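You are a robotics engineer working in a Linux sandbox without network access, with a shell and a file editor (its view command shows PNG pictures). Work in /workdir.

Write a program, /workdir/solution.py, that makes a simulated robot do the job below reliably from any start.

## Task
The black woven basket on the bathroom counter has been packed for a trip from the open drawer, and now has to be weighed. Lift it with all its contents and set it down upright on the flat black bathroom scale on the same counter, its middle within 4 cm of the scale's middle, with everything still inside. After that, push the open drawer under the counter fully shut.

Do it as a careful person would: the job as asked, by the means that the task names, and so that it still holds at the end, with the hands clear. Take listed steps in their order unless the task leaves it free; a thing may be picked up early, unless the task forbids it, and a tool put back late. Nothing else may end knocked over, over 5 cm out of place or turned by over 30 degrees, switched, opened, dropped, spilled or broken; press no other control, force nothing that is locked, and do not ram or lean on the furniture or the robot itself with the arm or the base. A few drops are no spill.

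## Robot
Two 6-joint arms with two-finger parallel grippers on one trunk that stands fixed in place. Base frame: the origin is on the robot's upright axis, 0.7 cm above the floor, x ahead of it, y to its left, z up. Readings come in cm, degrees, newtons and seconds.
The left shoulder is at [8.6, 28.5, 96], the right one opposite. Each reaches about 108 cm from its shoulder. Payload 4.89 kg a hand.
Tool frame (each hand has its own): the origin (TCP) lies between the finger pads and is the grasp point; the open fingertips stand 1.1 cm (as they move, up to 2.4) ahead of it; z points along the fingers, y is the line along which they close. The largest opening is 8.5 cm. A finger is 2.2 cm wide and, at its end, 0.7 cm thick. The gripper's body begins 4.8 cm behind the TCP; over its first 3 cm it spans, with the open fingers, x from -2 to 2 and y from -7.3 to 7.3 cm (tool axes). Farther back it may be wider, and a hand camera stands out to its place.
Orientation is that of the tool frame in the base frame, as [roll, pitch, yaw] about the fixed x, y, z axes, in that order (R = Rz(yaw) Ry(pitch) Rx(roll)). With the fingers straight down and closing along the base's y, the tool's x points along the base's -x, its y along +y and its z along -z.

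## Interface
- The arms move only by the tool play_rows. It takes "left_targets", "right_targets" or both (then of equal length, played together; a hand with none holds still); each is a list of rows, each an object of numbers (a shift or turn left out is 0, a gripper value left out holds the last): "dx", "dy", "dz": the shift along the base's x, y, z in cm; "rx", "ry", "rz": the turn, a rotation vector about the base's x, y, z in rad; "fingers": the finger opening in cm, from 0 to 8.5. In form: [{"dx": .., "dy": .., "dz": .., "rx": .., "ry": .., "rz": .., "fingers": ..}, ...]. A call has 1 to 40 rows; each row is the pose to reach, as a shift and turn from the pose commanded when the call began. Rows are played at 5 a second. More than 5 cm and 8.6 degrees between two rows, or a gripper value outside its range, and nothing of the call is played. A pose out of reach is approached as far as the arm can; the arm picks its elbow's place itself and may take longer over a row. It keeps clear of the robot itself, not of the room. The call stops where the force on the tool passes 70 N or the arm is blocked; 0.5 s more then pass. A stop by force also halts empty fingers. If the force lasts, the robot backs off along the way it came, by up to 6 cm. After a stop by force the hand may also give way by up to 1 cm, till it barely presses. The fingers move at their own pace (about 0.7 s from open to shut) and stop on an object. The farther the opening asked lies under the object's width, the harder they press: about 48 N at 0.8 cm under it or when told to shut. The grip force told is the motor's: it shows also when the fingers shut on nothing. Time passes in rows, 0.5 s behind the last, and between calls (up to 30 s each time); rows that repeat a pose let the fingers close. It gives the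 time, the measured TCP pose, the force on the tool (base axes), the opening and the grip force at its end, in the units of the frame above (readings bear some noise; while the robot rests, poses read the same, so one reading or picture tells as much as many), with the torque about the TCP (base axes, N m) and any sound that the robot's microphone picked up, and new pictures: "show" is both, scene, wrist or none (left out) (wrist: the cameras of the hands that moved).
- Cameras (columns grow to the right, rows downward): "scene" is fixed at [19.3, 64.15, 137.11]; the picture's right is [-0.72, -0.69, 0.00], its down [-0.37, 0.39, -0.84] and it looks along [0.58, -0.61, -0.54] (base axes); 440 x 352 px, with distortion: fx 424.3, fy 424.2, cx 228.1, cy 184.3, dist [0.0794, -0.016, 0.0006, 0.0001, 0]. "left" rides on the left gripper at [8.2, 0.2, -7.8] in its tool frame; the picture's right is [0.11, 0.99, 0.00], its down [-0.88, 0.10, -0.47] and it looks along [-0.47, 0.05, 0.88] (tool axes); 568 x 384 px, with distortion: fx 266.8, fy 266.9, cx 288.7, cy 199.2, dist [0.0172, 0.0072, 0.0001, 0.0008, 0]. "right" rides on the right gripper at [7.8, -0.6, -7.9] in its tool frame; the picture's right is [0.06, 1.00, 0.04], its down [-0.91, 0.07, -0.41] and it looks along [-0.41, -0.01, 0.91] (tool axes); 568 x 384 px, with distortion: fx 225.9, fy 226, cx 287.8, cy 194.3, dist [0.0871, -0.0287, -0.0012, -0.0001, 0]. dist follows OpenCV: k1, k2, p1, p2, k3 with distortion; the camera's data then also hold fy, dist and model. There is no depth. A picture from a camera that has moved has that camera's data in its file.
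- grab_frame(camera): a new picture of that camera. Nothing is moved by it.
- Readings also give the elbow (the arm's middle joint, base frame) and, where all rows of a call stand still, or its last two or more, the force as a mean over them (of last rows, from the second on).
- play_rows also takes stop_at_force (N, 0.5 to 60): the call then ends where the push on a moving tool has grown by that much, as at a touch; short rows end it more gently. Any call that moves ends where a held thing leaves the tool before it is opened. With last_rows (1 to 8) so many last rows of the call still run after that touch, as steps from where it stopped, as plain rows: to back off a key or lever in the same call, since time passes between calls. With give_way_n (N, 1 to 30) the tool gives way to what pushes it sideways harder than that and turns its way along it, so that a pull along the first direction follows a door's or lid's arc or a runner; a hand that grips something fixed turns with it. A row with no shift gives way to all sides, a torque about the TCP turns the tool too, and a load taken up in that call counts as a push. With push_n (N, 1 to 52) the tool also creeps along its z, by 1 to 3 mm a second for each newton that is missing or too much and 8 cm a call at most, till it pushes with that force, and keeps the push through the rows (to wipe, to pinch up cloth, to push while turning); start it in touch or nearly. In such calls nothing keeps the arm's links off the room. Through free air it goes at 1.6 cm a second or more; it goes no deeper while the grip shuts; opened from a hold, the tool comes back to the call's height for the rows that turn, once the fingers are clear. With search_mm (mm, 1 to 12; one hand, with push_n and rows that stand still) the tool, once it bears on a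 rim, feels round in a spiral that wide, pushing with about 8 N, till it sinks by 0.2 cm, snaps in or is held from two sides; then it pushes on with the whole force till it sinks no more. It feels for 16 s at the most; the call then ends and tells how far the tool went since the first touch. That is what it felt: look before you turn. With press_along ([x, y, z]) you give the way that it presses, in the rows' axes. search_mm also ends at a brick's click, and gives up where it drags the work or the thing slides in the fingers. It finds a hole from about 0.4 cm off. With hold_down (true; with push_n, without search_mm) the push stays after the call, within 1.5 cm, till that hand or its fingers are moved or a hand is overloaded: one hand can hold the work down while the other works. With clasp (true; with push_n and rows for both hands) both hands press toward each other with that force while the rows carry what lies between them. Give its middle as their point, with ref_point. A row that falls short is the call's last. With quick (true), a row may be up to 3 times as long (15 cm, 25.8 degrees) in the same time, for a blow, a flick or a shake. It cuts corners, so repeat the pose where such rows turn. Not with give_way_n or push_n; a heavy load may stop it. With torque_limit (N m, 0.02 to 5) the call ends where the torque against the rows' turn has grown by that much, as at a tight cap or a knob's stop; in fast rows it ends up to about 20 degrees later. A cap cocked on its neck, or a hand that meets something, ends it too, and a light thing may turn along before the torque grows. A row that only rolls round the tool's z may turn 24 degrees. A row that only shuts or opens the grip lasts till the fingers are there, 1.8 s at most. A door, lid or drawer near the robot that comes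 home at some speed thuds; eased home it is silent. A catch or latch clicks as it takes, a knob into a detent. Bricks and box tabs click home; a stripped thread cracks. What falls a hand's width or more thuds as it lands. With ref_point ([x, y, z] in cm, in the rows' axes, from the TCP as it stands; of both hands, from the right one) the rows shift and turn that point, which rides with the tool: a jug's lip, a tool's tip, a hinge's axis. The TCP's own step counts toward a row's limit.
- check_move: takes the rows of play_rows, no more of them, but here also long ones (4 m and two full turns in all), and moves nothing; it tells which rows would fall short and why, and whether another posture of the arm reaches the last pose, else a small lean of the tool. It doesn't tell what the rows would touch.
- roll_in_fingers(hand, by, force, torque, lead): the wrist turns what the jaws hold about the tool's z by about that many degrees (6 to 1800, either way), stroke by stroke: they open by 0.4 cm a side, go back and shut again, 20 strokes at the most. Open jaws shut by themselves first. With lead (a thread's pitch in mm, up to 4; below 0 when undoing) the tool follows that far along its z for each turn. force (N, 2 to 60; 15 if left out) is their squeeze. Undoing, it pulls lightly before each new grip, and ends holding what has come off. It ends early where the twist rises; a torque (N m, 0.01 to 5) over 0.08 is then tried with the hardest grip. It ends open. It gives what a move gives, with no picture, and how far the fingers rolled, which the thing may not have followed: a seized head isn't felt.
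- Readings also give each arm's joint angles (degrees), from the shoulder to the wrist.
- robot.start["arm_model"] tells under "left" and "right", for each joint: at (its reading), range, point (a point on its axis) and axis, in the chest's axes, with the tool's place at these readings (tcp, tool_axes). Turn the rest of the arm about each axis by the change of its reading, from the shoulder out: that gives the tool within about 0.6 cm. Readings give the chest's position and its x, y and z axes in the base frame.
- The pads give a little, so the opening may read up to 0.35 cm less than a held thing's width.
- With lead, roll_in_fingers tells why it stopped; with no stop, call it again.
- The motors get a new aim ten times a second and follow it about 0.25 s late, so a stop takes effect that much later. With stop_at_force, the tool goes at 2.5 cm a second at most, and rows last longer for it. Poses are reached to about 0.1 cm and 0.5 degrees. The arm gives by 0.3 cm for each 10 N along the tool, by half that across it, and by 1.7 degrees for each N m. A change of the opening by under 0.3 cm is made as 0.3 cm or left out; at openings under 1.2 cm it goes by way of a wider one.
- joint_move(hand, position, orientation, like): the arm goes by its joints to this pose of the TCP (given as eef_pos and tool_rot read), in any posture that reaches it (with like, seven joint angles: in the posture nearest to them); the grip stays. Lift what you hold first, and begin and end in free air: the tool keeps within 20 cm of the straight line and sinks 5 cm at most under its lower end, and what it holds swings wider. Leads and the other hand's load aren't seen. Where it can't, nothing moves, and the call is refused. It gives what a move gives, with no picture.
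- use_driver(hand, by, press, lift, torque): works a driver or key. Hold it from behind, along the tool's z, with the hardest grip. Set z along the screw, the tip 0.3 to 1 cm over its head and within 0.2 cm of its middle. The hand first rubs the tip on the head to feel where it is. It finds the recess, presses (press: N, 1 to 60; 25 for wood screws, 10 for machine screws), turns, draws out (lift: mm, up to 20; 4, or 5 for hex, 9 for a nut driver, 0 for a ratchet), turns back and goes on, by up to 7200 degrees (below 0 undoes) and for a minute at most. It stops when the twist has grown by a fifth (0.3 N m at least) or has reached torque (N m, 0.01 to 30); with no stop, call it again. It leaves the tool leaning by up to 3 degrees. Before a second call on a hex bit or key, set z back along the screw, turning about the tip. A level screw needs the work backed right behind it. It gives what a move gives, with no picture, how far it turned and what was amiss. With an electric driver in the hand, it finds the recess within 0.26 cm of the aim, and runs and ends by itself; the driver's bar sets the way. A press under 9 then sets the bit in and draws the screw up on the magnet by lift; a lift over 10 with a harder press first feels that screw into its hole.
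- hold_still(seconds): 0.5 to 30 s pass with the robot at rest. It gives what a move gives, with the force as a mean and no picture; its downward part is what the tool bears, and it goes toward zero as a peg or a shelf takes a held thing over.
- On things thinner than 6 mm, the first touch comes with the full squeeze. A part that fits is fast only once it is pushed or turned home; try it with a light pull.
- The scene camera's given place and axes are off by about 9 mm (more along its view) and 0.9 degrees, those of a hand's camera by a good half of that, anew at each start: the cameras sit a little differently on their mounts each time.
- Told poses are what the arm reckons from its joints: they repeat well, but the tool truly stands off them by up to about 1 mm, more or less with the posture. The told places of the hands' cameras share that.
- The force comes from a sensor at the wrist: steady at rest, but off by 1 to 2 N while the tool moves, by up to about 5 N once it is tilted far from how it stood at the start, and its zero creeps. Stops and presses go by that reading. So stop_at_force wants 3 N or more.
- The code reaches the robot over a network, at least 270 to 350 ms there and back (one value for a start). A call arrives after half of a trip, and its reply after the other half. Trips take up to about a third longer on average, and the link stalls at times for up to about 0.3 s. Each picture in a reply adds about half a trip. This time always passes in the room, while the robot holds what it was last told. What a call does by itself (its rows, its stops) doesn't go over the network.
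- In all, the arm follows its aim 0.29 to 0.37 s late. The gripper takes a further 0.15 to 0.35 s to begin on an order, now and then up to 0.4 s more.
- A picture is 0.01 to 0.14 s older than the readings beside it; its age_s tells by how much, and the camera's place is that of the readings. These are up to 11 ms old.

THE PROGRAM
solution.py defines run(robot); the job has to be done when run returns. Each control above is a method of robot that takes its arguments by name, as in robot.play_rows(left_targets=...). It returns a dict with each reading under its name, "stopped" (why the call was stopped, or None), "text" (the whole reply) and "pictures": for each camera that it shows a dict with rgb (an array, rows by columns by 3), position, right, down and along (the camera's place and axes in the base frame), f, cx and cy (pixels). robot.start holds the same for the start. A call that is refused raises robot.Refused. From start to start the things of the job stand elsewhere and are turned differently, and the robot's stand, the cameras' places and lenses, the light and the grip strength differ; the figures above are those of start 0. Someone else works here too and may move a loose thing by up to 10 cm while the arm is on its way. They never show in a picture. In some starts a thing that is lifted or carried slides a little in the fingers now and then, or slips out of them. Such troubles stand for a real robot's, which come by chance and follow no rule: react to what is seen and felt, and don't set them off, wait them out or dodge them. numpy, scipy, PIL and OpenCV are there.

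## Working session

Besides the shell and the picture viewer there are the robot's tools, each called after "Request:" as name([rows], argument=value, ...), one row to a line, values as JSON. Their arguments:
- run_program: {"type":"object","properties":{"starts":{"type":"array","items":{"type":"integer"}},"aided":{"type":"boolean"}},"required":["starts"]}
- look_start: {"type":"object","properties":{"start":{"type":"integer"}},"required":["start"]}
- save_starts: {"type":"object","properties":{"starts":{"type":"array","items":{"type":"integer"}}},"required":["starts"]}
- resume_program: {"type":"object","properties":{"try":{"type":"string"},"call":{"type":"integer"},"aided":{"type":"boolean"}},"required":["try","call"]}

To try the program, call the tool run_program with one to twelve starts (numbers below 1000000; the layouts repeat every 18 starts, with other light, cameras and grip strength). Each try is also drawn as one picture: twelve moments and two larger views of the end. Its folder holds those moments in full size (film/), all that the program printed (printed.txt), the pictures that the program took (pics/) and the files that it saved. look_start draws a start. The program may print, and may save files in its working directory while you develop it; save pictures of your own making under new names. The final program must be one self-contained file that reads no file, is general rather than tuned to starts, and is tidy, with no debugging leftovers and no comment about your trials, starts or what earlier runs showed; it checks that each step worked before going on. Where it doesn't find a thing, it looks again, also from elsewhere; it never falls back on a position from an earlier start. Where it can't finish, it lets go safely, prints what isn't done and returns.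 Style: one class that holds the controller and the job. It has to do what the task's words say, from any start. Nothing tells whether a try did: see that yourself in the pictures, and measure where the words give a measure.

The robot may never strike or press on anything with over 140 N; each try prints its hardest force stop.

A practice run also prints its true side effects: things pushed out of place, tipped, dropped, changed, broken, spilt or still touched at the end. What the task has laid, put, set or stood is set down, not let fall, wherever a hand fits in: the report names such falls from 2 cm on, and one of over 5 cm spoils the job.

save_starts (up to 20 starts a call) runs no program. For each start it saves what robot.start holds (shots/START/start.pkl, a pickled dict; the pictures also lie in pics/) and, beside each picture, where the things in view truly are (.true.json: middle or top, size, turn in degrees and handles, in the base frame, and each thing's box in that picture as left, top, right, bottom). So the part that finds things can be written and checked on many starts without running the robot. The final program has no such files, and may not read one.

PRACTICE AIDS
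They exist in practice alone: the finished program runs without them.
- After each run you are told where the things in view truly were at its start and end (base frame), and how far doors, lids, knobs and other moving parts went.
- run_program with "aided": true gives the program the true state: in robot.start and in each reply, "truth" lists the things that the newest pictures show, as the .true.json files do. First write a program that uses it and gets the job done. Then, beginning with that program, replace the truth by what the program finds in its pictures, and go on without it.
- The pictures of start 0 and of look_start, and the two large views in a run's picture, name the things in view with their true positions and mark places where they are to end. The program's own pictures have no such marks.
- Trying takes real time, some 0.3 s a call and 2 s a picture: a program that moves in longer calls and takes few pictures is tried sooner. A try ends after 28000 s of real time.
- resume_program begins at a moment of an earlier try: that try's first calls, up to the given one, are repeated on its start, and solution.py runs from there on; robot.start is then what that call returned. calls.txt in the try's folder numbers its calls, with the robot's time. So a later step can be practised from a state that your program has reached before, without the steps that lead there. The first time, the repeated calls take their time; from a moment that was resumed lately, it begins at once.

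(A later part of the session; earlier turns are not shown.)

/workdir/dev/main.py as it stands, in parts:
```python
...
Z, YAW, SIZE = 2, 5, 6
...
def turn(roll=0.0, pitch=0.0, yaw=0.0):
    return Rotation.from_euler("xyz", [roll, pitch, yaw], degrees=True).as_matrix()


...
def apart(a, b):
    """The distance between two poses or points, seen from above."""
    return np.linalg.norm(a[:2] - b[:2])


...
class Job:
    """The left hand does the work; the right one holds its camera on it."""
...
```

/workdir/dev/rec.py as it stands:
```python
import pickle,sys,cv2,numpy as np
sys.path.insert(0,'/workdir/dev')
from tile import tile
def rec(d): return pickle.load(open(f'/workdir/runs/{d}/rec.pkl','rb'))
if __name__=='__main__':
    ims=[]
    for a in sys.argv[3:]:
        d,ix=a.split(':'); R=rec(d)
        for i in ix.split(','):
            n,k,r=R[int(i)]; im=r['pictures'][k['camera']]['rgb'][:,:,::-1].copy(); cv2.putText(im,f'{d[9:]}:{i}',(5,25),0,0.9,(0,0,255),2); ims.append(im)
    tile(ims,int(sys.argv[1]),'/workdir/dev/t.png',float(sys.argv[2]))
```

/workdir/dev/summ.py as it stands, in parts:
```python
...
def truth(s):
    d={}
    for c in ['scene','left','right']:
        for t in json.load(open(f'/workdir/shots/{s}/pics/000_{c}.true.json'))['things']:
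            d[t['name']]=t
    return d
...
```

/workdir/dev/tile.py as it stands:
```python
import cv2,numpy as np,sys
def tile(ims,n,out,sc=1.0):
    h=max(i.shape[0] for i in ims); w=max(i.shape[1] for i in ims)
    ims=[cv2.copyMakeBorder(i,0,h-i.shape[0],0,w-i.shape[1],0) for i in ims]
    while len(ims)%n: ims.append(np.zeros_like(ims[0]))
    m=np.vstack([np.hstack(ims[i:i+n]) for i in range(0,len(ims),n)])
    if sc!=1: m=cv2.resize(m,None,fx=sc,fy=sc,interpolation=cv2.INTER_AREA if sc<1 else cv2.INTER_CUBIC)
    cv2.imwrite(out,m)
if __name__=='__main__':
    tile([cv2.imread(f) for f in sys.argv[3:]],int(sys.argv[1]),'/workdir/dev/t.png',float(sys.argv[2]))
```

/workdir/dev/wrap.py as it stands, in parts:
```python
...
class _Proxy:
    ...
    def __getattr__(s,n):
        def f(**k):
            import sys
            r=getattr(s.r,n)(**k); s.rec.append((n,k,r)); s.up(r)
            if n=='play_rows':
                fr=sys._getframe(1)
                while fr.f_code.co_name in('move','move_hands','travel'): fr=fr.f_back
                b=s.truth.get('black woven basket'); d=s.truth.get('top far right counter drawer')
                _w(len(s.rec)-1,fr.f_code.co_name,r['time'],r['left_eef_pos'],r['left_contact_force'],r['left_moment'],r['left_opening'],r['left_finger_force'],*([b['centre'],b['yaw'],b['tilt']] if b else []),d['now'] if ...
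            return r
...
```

View /workdir/dev/t.png

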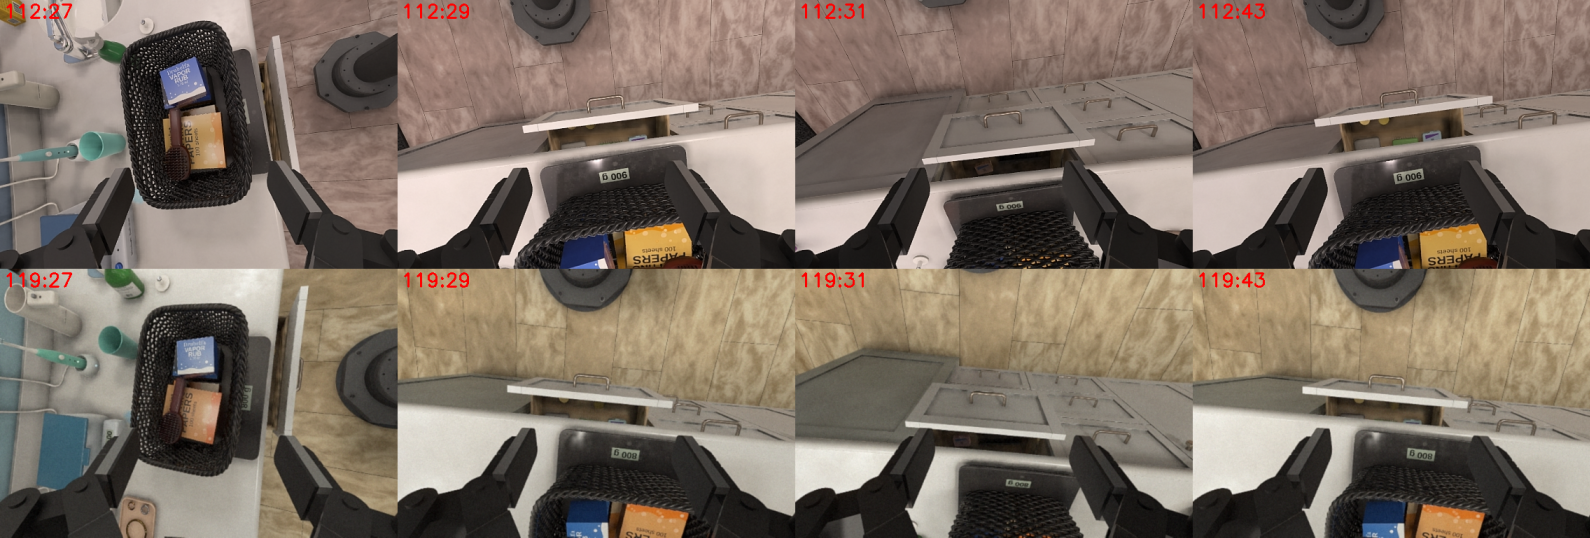

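```bash
cd /workdir && for s in 112 119; do grep push_drawer runs/012_start$s/log.txt | cut -c1-100 | sed -n '1p;$p'; done; for s in 111 114; do echo == $s; sed -n '/LOC scale/,/view_drawer/p' runs/012_start$s/log.txt | cut -c1-150 | grep -vE "^(8|10|12|19|25|26|28) " | sed 's/stopped in row//; s/(left hand)//'; done; echo == 120; grep -E "grip_basket|LOC basket" runs/012_start120/log.txt | cut -c1-150 | sed -n 2,9p;  echo == 109; grep -E "LOC (sc|ba)" runs/012_start109/log.txt | cut -c1-70
```

```text
67 push_drawer 159.4 [60.09, 26.4, 94.3] [-1.5, -1.4, 0.9] [0.12, -0.06, 0.21] 0.0 52.0  
71 push_drawer 192.6 [73.96, 27.72, 94.35] [-1.4, -0.1, 1.0] [0.02, 0.0, 0.09] 0.0 51.8  
67 push_drawer 158.1 [59.66, 7.26, 79.89] [-0.9, -0.6, -2.8] [-0.01, -0.31, 0.16] 0.0 74.5  
71 push_drawer 191.7 [73.6, 6.74, 79.96] [-1.0, -1.1, -2.9] [-0.01, -0.31, 0.16] 0.0 74.3  
== 111
  LOC scale 2 [77.15, 20.05, 76.64, -0.0, 0.0, 2.32, 0.98] sight 0.92 share 0.79 score 0.50 
  LOC basket 1 [73.26, -16.38, 76.85, -0.0, 0.0, 3.14, 0.98] sight 0.93 share 0.94 score 0.59 
  LOC basket 1 [72.91, -14.83, 76.17, -0.0, -0.0, 3.23, 0.98] sight 0.85 share 0.70 score 0.35 
13 grip_basket 24.9 [63.12, -17.41, 89.2] [0.2, 0.2, 1.8] [0.06, 0.12, 0.01] 2.64 0.2  
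14 grip_basket 29.2 [64.11, -17.39, 85.19] [-0.1, -0.2, 2.5] [0.09, 0.11, 0.01] 2.64 0.2   17 : TOUCH
  LOC basket 1 [73.0, -14.86, 76.14, -0.0, 0.0, 3.35, 0.98] sight 0.66 share 0.85 score 0.36 
16 grip_basket 31.7 [64.1, -17.38, 85.24] [-1.4, 1.1, 1.7] [0.07, 0.3, 0.13] 0.67 37.4  
17 carry_to 34.6 [63.98, -17.43, 89.26] [0.1, 0.2, -7.0] [-0.15, 0.81, 0.01] 0.67 37.3  
18 carry_to 50.8 [68.53, 19.22, 89.2] [-0.2, -0.4, -6.4] [-0.06, 0.78, 0.05] 0.67 37.8  
  LOC scale 2 [75.1, 20.57, 77.53, -0.0, -0.0, 2.49, 0.98] sight 0.32 share 0.80 score 0.16 
22 carry_to 57.0 [66.48, 19.73, 89.25] [0.1, 0.2, -6.4] [-0.14, 0.82, 0.02] 0.67 38.3  
23 carry_to_scale 58.3 [66.48, 19.71, 89.23] [-0.1, 0.4, -6.4] [-0.16, 0.82, 0.02] 0.67 37.5  
  LOC scale 2 [74.85, 21.25, 79.0, -0.0, 0.0, 2.48, 0.98] sight 0.25 share 0.78 score 0.17 
27 set_down_basket 63.5 [66.46, 19.69, 87.5] [0.5, -0.6, 0.4] [-0.17, 0.64, -0.02] 0.67 37.8  
29 release_basket 72.0 [63.96, 19.59, 97.98] [0.0, 0.4, 1.4] [0.01, 0.07, 0.01] 2.64 0.0  
30 inspect_basket 73.9 [66.84, 26.6, 112.39] [0.4, 0.1, 2.2] [0.13, 0.15, -0.01] 8.52 0.0  
  LOC basket 1 [75.75, 20.42, 79.07, -0.35, 0.26, 1.66, 0.98] sight 0.96 share 0.85 score 0.52 
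32 view_drawer 78.3 [52.16, 15.54, 104.81] [1.0, 0.4, -0.5] [-0.04, 0.14, 0.01] 8.52 0.1  
== 114
  LOC scale 2 [82.45, 33.3, 75.68, 0.0, 0.0, 7.03, 0.94] sight 0.88 share 0.92 score 0.79 
  LOC basket 1 [73.64, -18.0, 75.97, -0.0, 0.0, 0.71, 0.94] sight 0.94 share 0.91 score 0.47 
  LOC basket 1 [73.84, -18.5, 75.08, -0.01, -0.0, 0.26, 0.94] sight 0.83 share 0.87 score 0.47 
13 grip_basket 26.5 [63.88, -18.59, 87.94] [0.0, 0.3, 0.3] [-0.04, 0.03, 0.03] 2.65 0.0  
14 grip_basket 31.0 [64.9, -18.57, 83.38] [-0.8, 0.4, 1.0] [-0.01, -0.02, 0.06] 2.65 0.0   19 : TOUCH
  LOC basket 1 [74.06, -18.27, 74.83, -0.0, 0.0, 0.57, 0.94] sight 0.69 share 0.86 score 0.40 
16 grip_basket 33.8 [64.93, -18.53, 83.44] [2.1, 1.2, 0.4] [-0.01, 0.27, -0.04] 0.69 80.2  
17 carry_to 36.8 [64.81, -18.53, 87.38] [0.0, 0.4, -5.9] [-0.17, 0.6, 0.01] 0.69 79.2  
18 carry_to 58.7 [74.26, 31.8, 87.33] [0.3, -0.1, -6.4] [-0.19, 0.62, 0.01] 0.69 80.0  
  LOC scale 2 [82.7, 33.2, 76.15, 0.0, 0.0, 6.68, 0.94] sight 0.32 share 0.94 score 0.23 
22 set_down_basket 65.5 [74.3, 31.81, 86.98] [0.9, 0.9, -4.2] [0.02, 0.62, -0.06] 0.69 80.0   5 : TOUCH
23 set_down_basket 67.0 [74.23, 31.76, 86.81] [0.0, -0.5, -0.8] [0.31, 0.5, -0.04] 0.69 80.3  
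24 release_basket 69.4 [74.2, 31.77, 86.78] [0.8, 0.2, 0.5] [-0.03, 0.13, -0.02] 2.65 0.2  
  LOC basket 1 [82.59, 33.06, 77.97, -0.46, 2.44, 3.99, 0.94] sight 1.00 share 0.86 score 0.53 
== 120
  LOC basket 1 [76.71, -13.82, 80.33, 0.0, -0.0, 2.65, 0.99] sight 0.92 share 0.75 score 0.28 
10 grip_basket 18.4 [64.77, -14.87, 100.11] [-0.8, -1.7, 1.3] [0.24, -0.06, 0.08] 5.03 0.1  
  LOC basket 1 [76.56, -14.62, 79.24, -0.01, -0.0, 4.43, 0.99] sight 0.87 share 0.85 score 0.35 
12 grip_basket 23.5 [66.43, -14.82, 92.81] [-1.1, -1.3, 1.4] [0.16, -0.09, 0.09] 5.03 0.2  
13 grip_basket 25.4 [66.42, -14.81, 92.81] [-0.9, -1.6, 1.3] [0.21, -0.06, 0.09] 2.65 0.0  
14 grip_basket 29.5 [67.4, -14.75, 88.8] [-0.6, -1.9, 1.8] [0.23, 0.0, 0.08] 2.65 0.0  stopped in row 16 (left hand): TOUCH
  LOC basket 1 [76.73, -14.58, 79.11, -0.01, 0.0, 3.82, 0.99] sight 0.68 share 0.86 score 0.28 
16 grip_basket 32.2 [67.4, -14.74, 88.9] [-0.9, -1.9, 1.4] [0.16, 0.21, 0.18] 0.7 19.6  
== 109
  LOC basket 2 [75.2, -27.11, 77.3, 0.01, 0.0, -10.67, 0.96] sight 0.9
  LOC scale 2 [86.63, 23.98, 78.58, -0.0, 0.0, -13.71, 0.96] sight 1.0
  LOC basket 1 [75.47, -27.77, 78.89, 0.0, 0.01, -11.15, 0.96] sight 0
  LOC basket 1 [75.11, -27.52, 77.75, 0.0, 0.0, -9.75, 0.96] sight 0.8
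  LOC basket 1 [75.09, -27.63, 77.83, -0.0, 0.0, -9.6, 0.96] sight 0.6
  LOC scale 2 [86.91, 24.39, 78.46, 0.0, 0.0, -13.9, 0.96] sight 0.29 
  LOC basket 1 [86.56, 23.16, 80.18, -0.45, 1.46, -16.54, 0.96] sight 
```

```bash
cd /workdir && sed -n '/^16 /,/view_drawer/p' runs/012_start120/log.txt | cut -c1-170 | head -14; python3 dev/rec.py 4 0.7 012_start114:20,21,27 012_start111:20
```

```text
16 grip_basket 32.2 [67.4, -14.74, 88.9] [-0.9, -1.9, 1.4] [0.16, 0.21, 0.18] 0.7 19.6  
17 carry_to 35.3 [67.29, -14.73, 92.88] [-0.7, -1.6, -8.9] [0.01, 0.84, 0.06] 0.86 19.9  
18 carry_to 41.3 [70.34, -3.4, 93.07] [-0.6, -1.2, -5.3] [0.27, 0.29, 0.07] 1.6 5.1  stopped in row 14 (left hand): TOUCH
19 set_down_basket 44.1 [70.37, -3.42, 91.17] [-0.4, -1.8, -6.7] [0.21, 0.61, 0.04] 0.82 19.7  stopped in row 10 (left hand): TOUCH
20 set_down_basket 45.4 [70.37, -3.43, 91.14] [-0.2, -1.7, -2.7] [0.6, 0.51, 0.07] 0.82 19.5  
21 release_basket 47.6 [70.33, -3.45, 91.13] [-0.5, -1.7, 1.1] [0.21, -0.02, 0.07] 2.57 0.0  
22 release_basket 53.2 [67.84, -3.62, 101.63] [-0.8, -1.8, 0.8] [0.22, -0.08, 0.07] 2.57 0.2  
23 inspect_basket 55.3 [70.87, 3.28, 116.1] [-1.0, -2.0, 1.1] [0.23, -0.09, 0.11] 8.46 0.1  
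  LOC basket 1 [79.97, -2.34, 81.48, 4.07, 1.7, 0.38, 0.99] sight 0.93 share 0.71 score 0.33 
25 grip_basket 58.2 [68.59, -4.38, 101.52] [-0.4, -1.2, 0.8] [0.15, -0.02, 0.05] 4.99 0.0  
  LOC basket 1 [78.19, -4.91, 84.21, 0.0, -0.0, -3.82, 0.99] sight 0.75 share 0.92 score 0.40 
27 inspect_basket 60.9 [71.37, 2.78, 115.5] [-1.4, -2.3, 1.6] [0.3, -0.12, 0.15] 8.46 0.1  
  LOC basket 1 [80.57, -2.82, 80.67, 4.05, 0.68, -0.76, 0.99] sight 0.93 share 0.71 score 0.34 
29 grip_basket 63.8 [68.76, -4.59, 100.44] [-0.6, -1.1, 0.9] [0.15, -0.02, 0.06] 4.99 0.1  
```

View /workdir/dev/t.png

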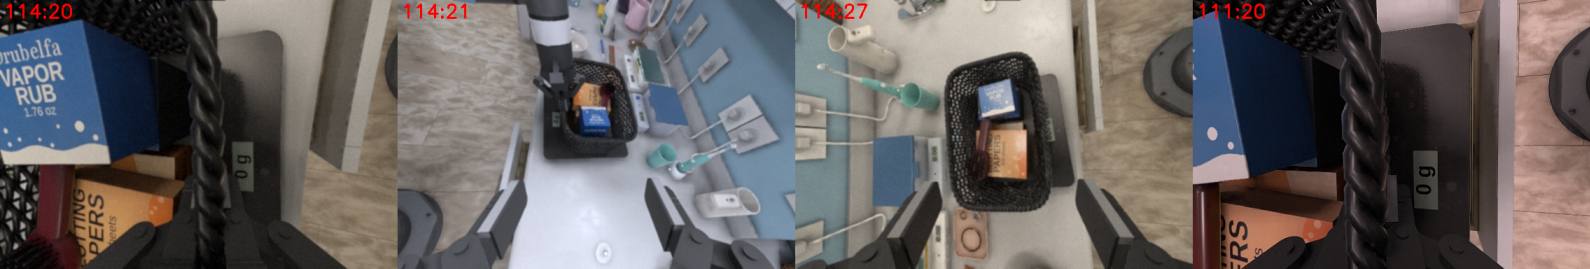

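```bash
cd /workdir/dev && python3 - <<'EOF'
s=open('wrap.py').read()
s=s.replace("b['yaw'],b['tilt']] if b","b['yaw'],b['tilt']]+[(turn(yaw=b['yaw']+180).T@(np.array(s.truth[n]['centre'])-b['centre'])).round(1)[:2].tolist() for n in ['vapor rub box','hairbrush'] if n in s.truth] if b")
open('wrap.py','w').write(s)
EOF
cat main.py wrap.py > ../solution.py; cat >> ../solution.py <<'EOF'
_ct=Job.carry_to
def _carry(self,place,yaw,**o):
    if not o: return _ct(self,place,yaw)
    a=self.basket.copy(); n=int(np.ceil(apart(a,place)/5))
    for i in range(1,n+1):
        if not _ct(self,a[:3]+(place-a[:3])*i/n,a[YAW]+(yaw-a[YAW])*i/n,**o): return False
    return True
Job.carry_to=_carry
Job.shut_drawer=lambda self:None
EOF
```

```text
(no output)
```

Request:
run_program(starts=[114], aided=true)

```text
start 114: the program ran to its end; ended at 94 s after 37 calls; force stops 0; side effects: none; picture: runs/013_start114/film.png
truly, at the start (base frame, cm): black woven basket middle [74.2, -17.8, 81.3], turned -180.0 degrees; bathroom scale pan top [84.7, 33.8, 77.3], turned -83.0 degrees; top far right counter drawer middle [75.4, 14.7, 56.4], slid to 9.26 (shut 0.0, open 35.2); vapor rub box middle [73.2, -23.9, 84.3], turned -172.0 degrees; bathroom scale middle [83.0, 33.6, 76.2], turned -83.0 degrees; blotting papers box middle [74.0, -13.2, 81.5], turned -94.0 degrees; hairbrush middle [77.0, -13.2, 84.4], turned 84.0 degrees; room spray can middle [71.9, -39.7, 86.1], turned -93.0 degrees; cotton balls box middle [74.3, -23.9, 78.7], turned -180.0 degrees; heat patches box middle [74.2, -14.1, 77.8], turned -90.0 degrees; body mist can middle [80.5, -39.5, 85.1], turned -108.0 degrees
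truly, at the end (base frame, cm): black woven basket middle [83.2, 33.6, 83.5], turned -174.0 degrees; top far right counter drawer middle [75.4, 14.7, 56.4], slid to 9.26 (shut 0.0, open 35.2); hairbrush middle [85.4, 38.5, 86.6], turned 90.0 degrees; blotting papers box middle [82.5, 38.2, 83.7], turned -88.0 degrees; vapor rub box middle [82.7, 27.4, 86.5], turned -166.0 degrees; heat patches box middle [82.7, 37.3, 80.0], turned -84.0 degrees; cotton balls box middle [83.8, 27.5, 81.0], turned -174.0 degrees; bathroom scale middle [83.0, 33.6, 76.2], turned -83.0 degrees; basin stopper middle [88.7, -4.5, 76.2], turned -121.0 degrees; soap dispenser pump middle [105.1, -11.5, 89.7], slid to -0.0 (shut 0.0, open 1.2); silver ring middle [93.7, 55.5, 75.7], turned -178.0 degrees; ultrasonic cleaner start button middle [104.2, 47.0, 79.9], slid to -0.0 (shut 0.0, open 0.3)
truly, parts that move: top far right counter drawer slides from 0 (shut) to 352 (open) mm: 92.6 at the start, 92.6 to 92.6 on the way, 92.6 at the end; left arm of the red reading glasses turns from 0 (shut) to 80 (open) degrees: 0 at the start, 0 to 0 on the way, 0 at the end; right arm of the red reading glasses turns from 0 (shut) to 80 (open) degrees: 0 at the start, 0 to 0 on the way, 0 at the end; soap dispenser pump slides from 0 (shut) to 12 (open) mm: -0 at the start, -0 to -0 on the way, -0 at the end; top right counter drawer slides from 0 (shut) to 352 (open) mm: 0 at the start, 0 to 0 on the way, 0 at the end; ultrasonic cleaner start button slides from 0 (shut) to 3 (open) mm: -0 at the start, -0 to -0 on the way, -0 at the end
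The basket stands on the scale and the drawer is shut.
```

```bash
cd /workdir && sed -n '/^14 /,$p' runs/013_start114/log.txt | grep -v LOC | cut -c1-190
```

```text
14 grip_basket 30.6 [64.91, -18.6, 83.37] [-1.0, 0.3, 0.1] [-0.03, -0.12, 0.08] 2.65 0.0 [74.2, -17.8, 81.3] -180.0 0 [-1.0, -6.1] [2.8, 4.6] 9.26 stopped in row 18 (left hand): TOUCH
16 grip_basket 33.3 [64.88, -18.6, 83.46] [0.5, 0.6, -0.2] [-0.41, 0.27, -0.04] 0.69 79.8 [73.9, -17.9, 81.3] -180.0 0 [-1.1, -6.1] [2.8, 4.6] 9.26 
17 carry_to 36.3 [64.81, -18.54, 87.39] [-0.1, 0.0, -6.3] [-0.16, 0.58, 0.01] 0.69 80.2 [73.8, -17.8, 85.3] -180.0 0 [-1.1, -6.1] [2.8, 4.6] 9.26 
18 carry_to 39.8 [65.7, -14.02, 87.36] [-0.1, -0.1, -6.1] [-0.14, 0.59, 0.03] 0.69 79.8 [74.7, -13.1, 85.3] -179.0 1 [-1.1, -6.2] [2.8, 4.5] 9.26 
19 carry_to 43.2 [66.46, -9.37, 87.42] [0.7, -0.1, -5.7] [-0.13, 0.7, 0.0] 0.69 79.7 [75.5, -8.4, 85.3] -179.0 0 [-1.1, -6.2] [2.8, 4.6] 9.26 
20 carry_to 46.6 [67.41, -4.8, 87.35] [0.1, 0.6, -6.3] [-0.26, 0.59, 0.01] 0.69 79.7 [76.4, -3.8, 85.2] -178.0 0 [-1.1, -6.1] [2.9, 4.6] 9.26 
21 carry_to 50.0 [68.26, -0.22, 87.41] [0.6, -0.2, -6.0] [-0.16, 0.66, 0.0] 0.69 79.4 [77.3, 0.9, 85.3] -177.0 0 [-1.2, -6.0] [2.7, 4.6] 9.26 
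22 carry_to 53.4 [69.08, 4.33, 87.42] [0.4, 0.1, -5.9] [-0.18, 0.66, 0.01] 0.69 79.2 [78.1, 5.6, 85.3] -177.0 0 [-1.1, -6.1] [2.7, 4.6] 9.26 
23 carry_to 56.8 [69.95, 8.98, 87.37] [0.2, 0.3, -6.0] [-0.23, 0.6, 0.01] 0.69 79.3 [78.9, 10.3, 85.2] -176.0 0 [-1.1, -6.1] [2.8, 4.5] 9.26 
24 carry_to 60.2 [70.79, 13.45, 87.36] [0.0, -0.3, -5.5] [-0.13, 0.61, 0.03] 0.69 79.0 [79.8, 14.8, 85.3] -176.0 0 [-1.1, -6.0] [2.7, 4.6] 9.26 
25 carry_to 63.6 [71.71, 18.09, 87.44] [0.3, 0.0, -6.1] [-0.21, 0.62, 0.01] 0.69 79.8 [80.7, 19.6, 85.3] -175.0 0 [-1.2, -6.1] [2.8, 4.5] 9.26 
26 carry_to 67.0 [72.42, 22.71, 87.39] [0.1, 0.6, -5.9] [-0.26, 0.61, -0.01] 0.69 79.8 [81.4, 24.3, 85.3] -174.0 1 [-1.2, -6.1] [2.8, 4.5] 9.26 
27 carry_to 70.5 [73.41, 27.26, 87.35] [0.6, -0.1, -5.7] [-0.18, 0.68, -0.01] 0.69 80.1 [82.4, 28.9, 85.2] -174.0 1 [-1.2, -6.1] [2.8, 4.5] 9.26 
28 carry_to 73.9 [74.3, 31.84, 87.37] [-0.2, 0.5, -5.6] [-0.28, 0.58, 0.04] 0.69 79.8 [83.3, 33.6, 85.2] -174.0 0 [-1.1, -6.1] [2.7, 4.5] 9.26 
29 carry_to_scale 77.5 [74.29, 31.84, 87.37] [-0.3, -0.4, -5.3] [-0.15, 0.58, 0.05] 0.69 80.2 [83.2, 33.6, 85.2] -174.0 0 [-1.0, -6.1] [2.8, 4.5] 9.26 
32 set_down_basket 81.6 [74.28, 31.77, 85.68] [0.1, 1.2, -4.2] [-0.29, 0.56, 0.0] 0.69 80.0 [83.2, 33.5, 83.6] -174.0 0 [-1.0, -6.1] [2.8, 4.6] 9.26 stopped in row 10 (left hand): TOUCH
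33 set_down_basket 83.0 [74.29, 31.87, 85.65] [0.8, -1.1, 3.3] [-0.09, 0.59, -0.07] 0.69 79.3 [83.2, 33.6, 83.5] -173.0 0 [-1.2, -6.1] [2.9, 4.6] 9.26 
34 release_basket 85.8 [74.18, 31.86, 85.66] [0.0, 0.4, 0.5] [-0.04, 0.01, 0.0] 2.6 0.1 [83.2, 33.6, 83.5] -174.0 0 [-1.1, -6.1] [2.7, 4.6] 9.26 
35 release_basket 91.5 [71.82, 31.54, 96.15] [0.9, -0.1, 0.2] [0.02, 0.14, -0.05] 2.6 0.1 [83.2, 33.6, 83.5] -174.0 0 [-1.1, -6.1] [2.7, 4.6] 9.26 
36 inspect_basket 93.5 [74.28, 39.52, 110.48] [0.7, -0.2, 0.0] [-0.03, 0.08, -0.01] 8.53 0.1 [83.2, 33.6, 83.5] -174.0 0 [-1.1, -6.1] [2.7, 4.6] 9.26 
```

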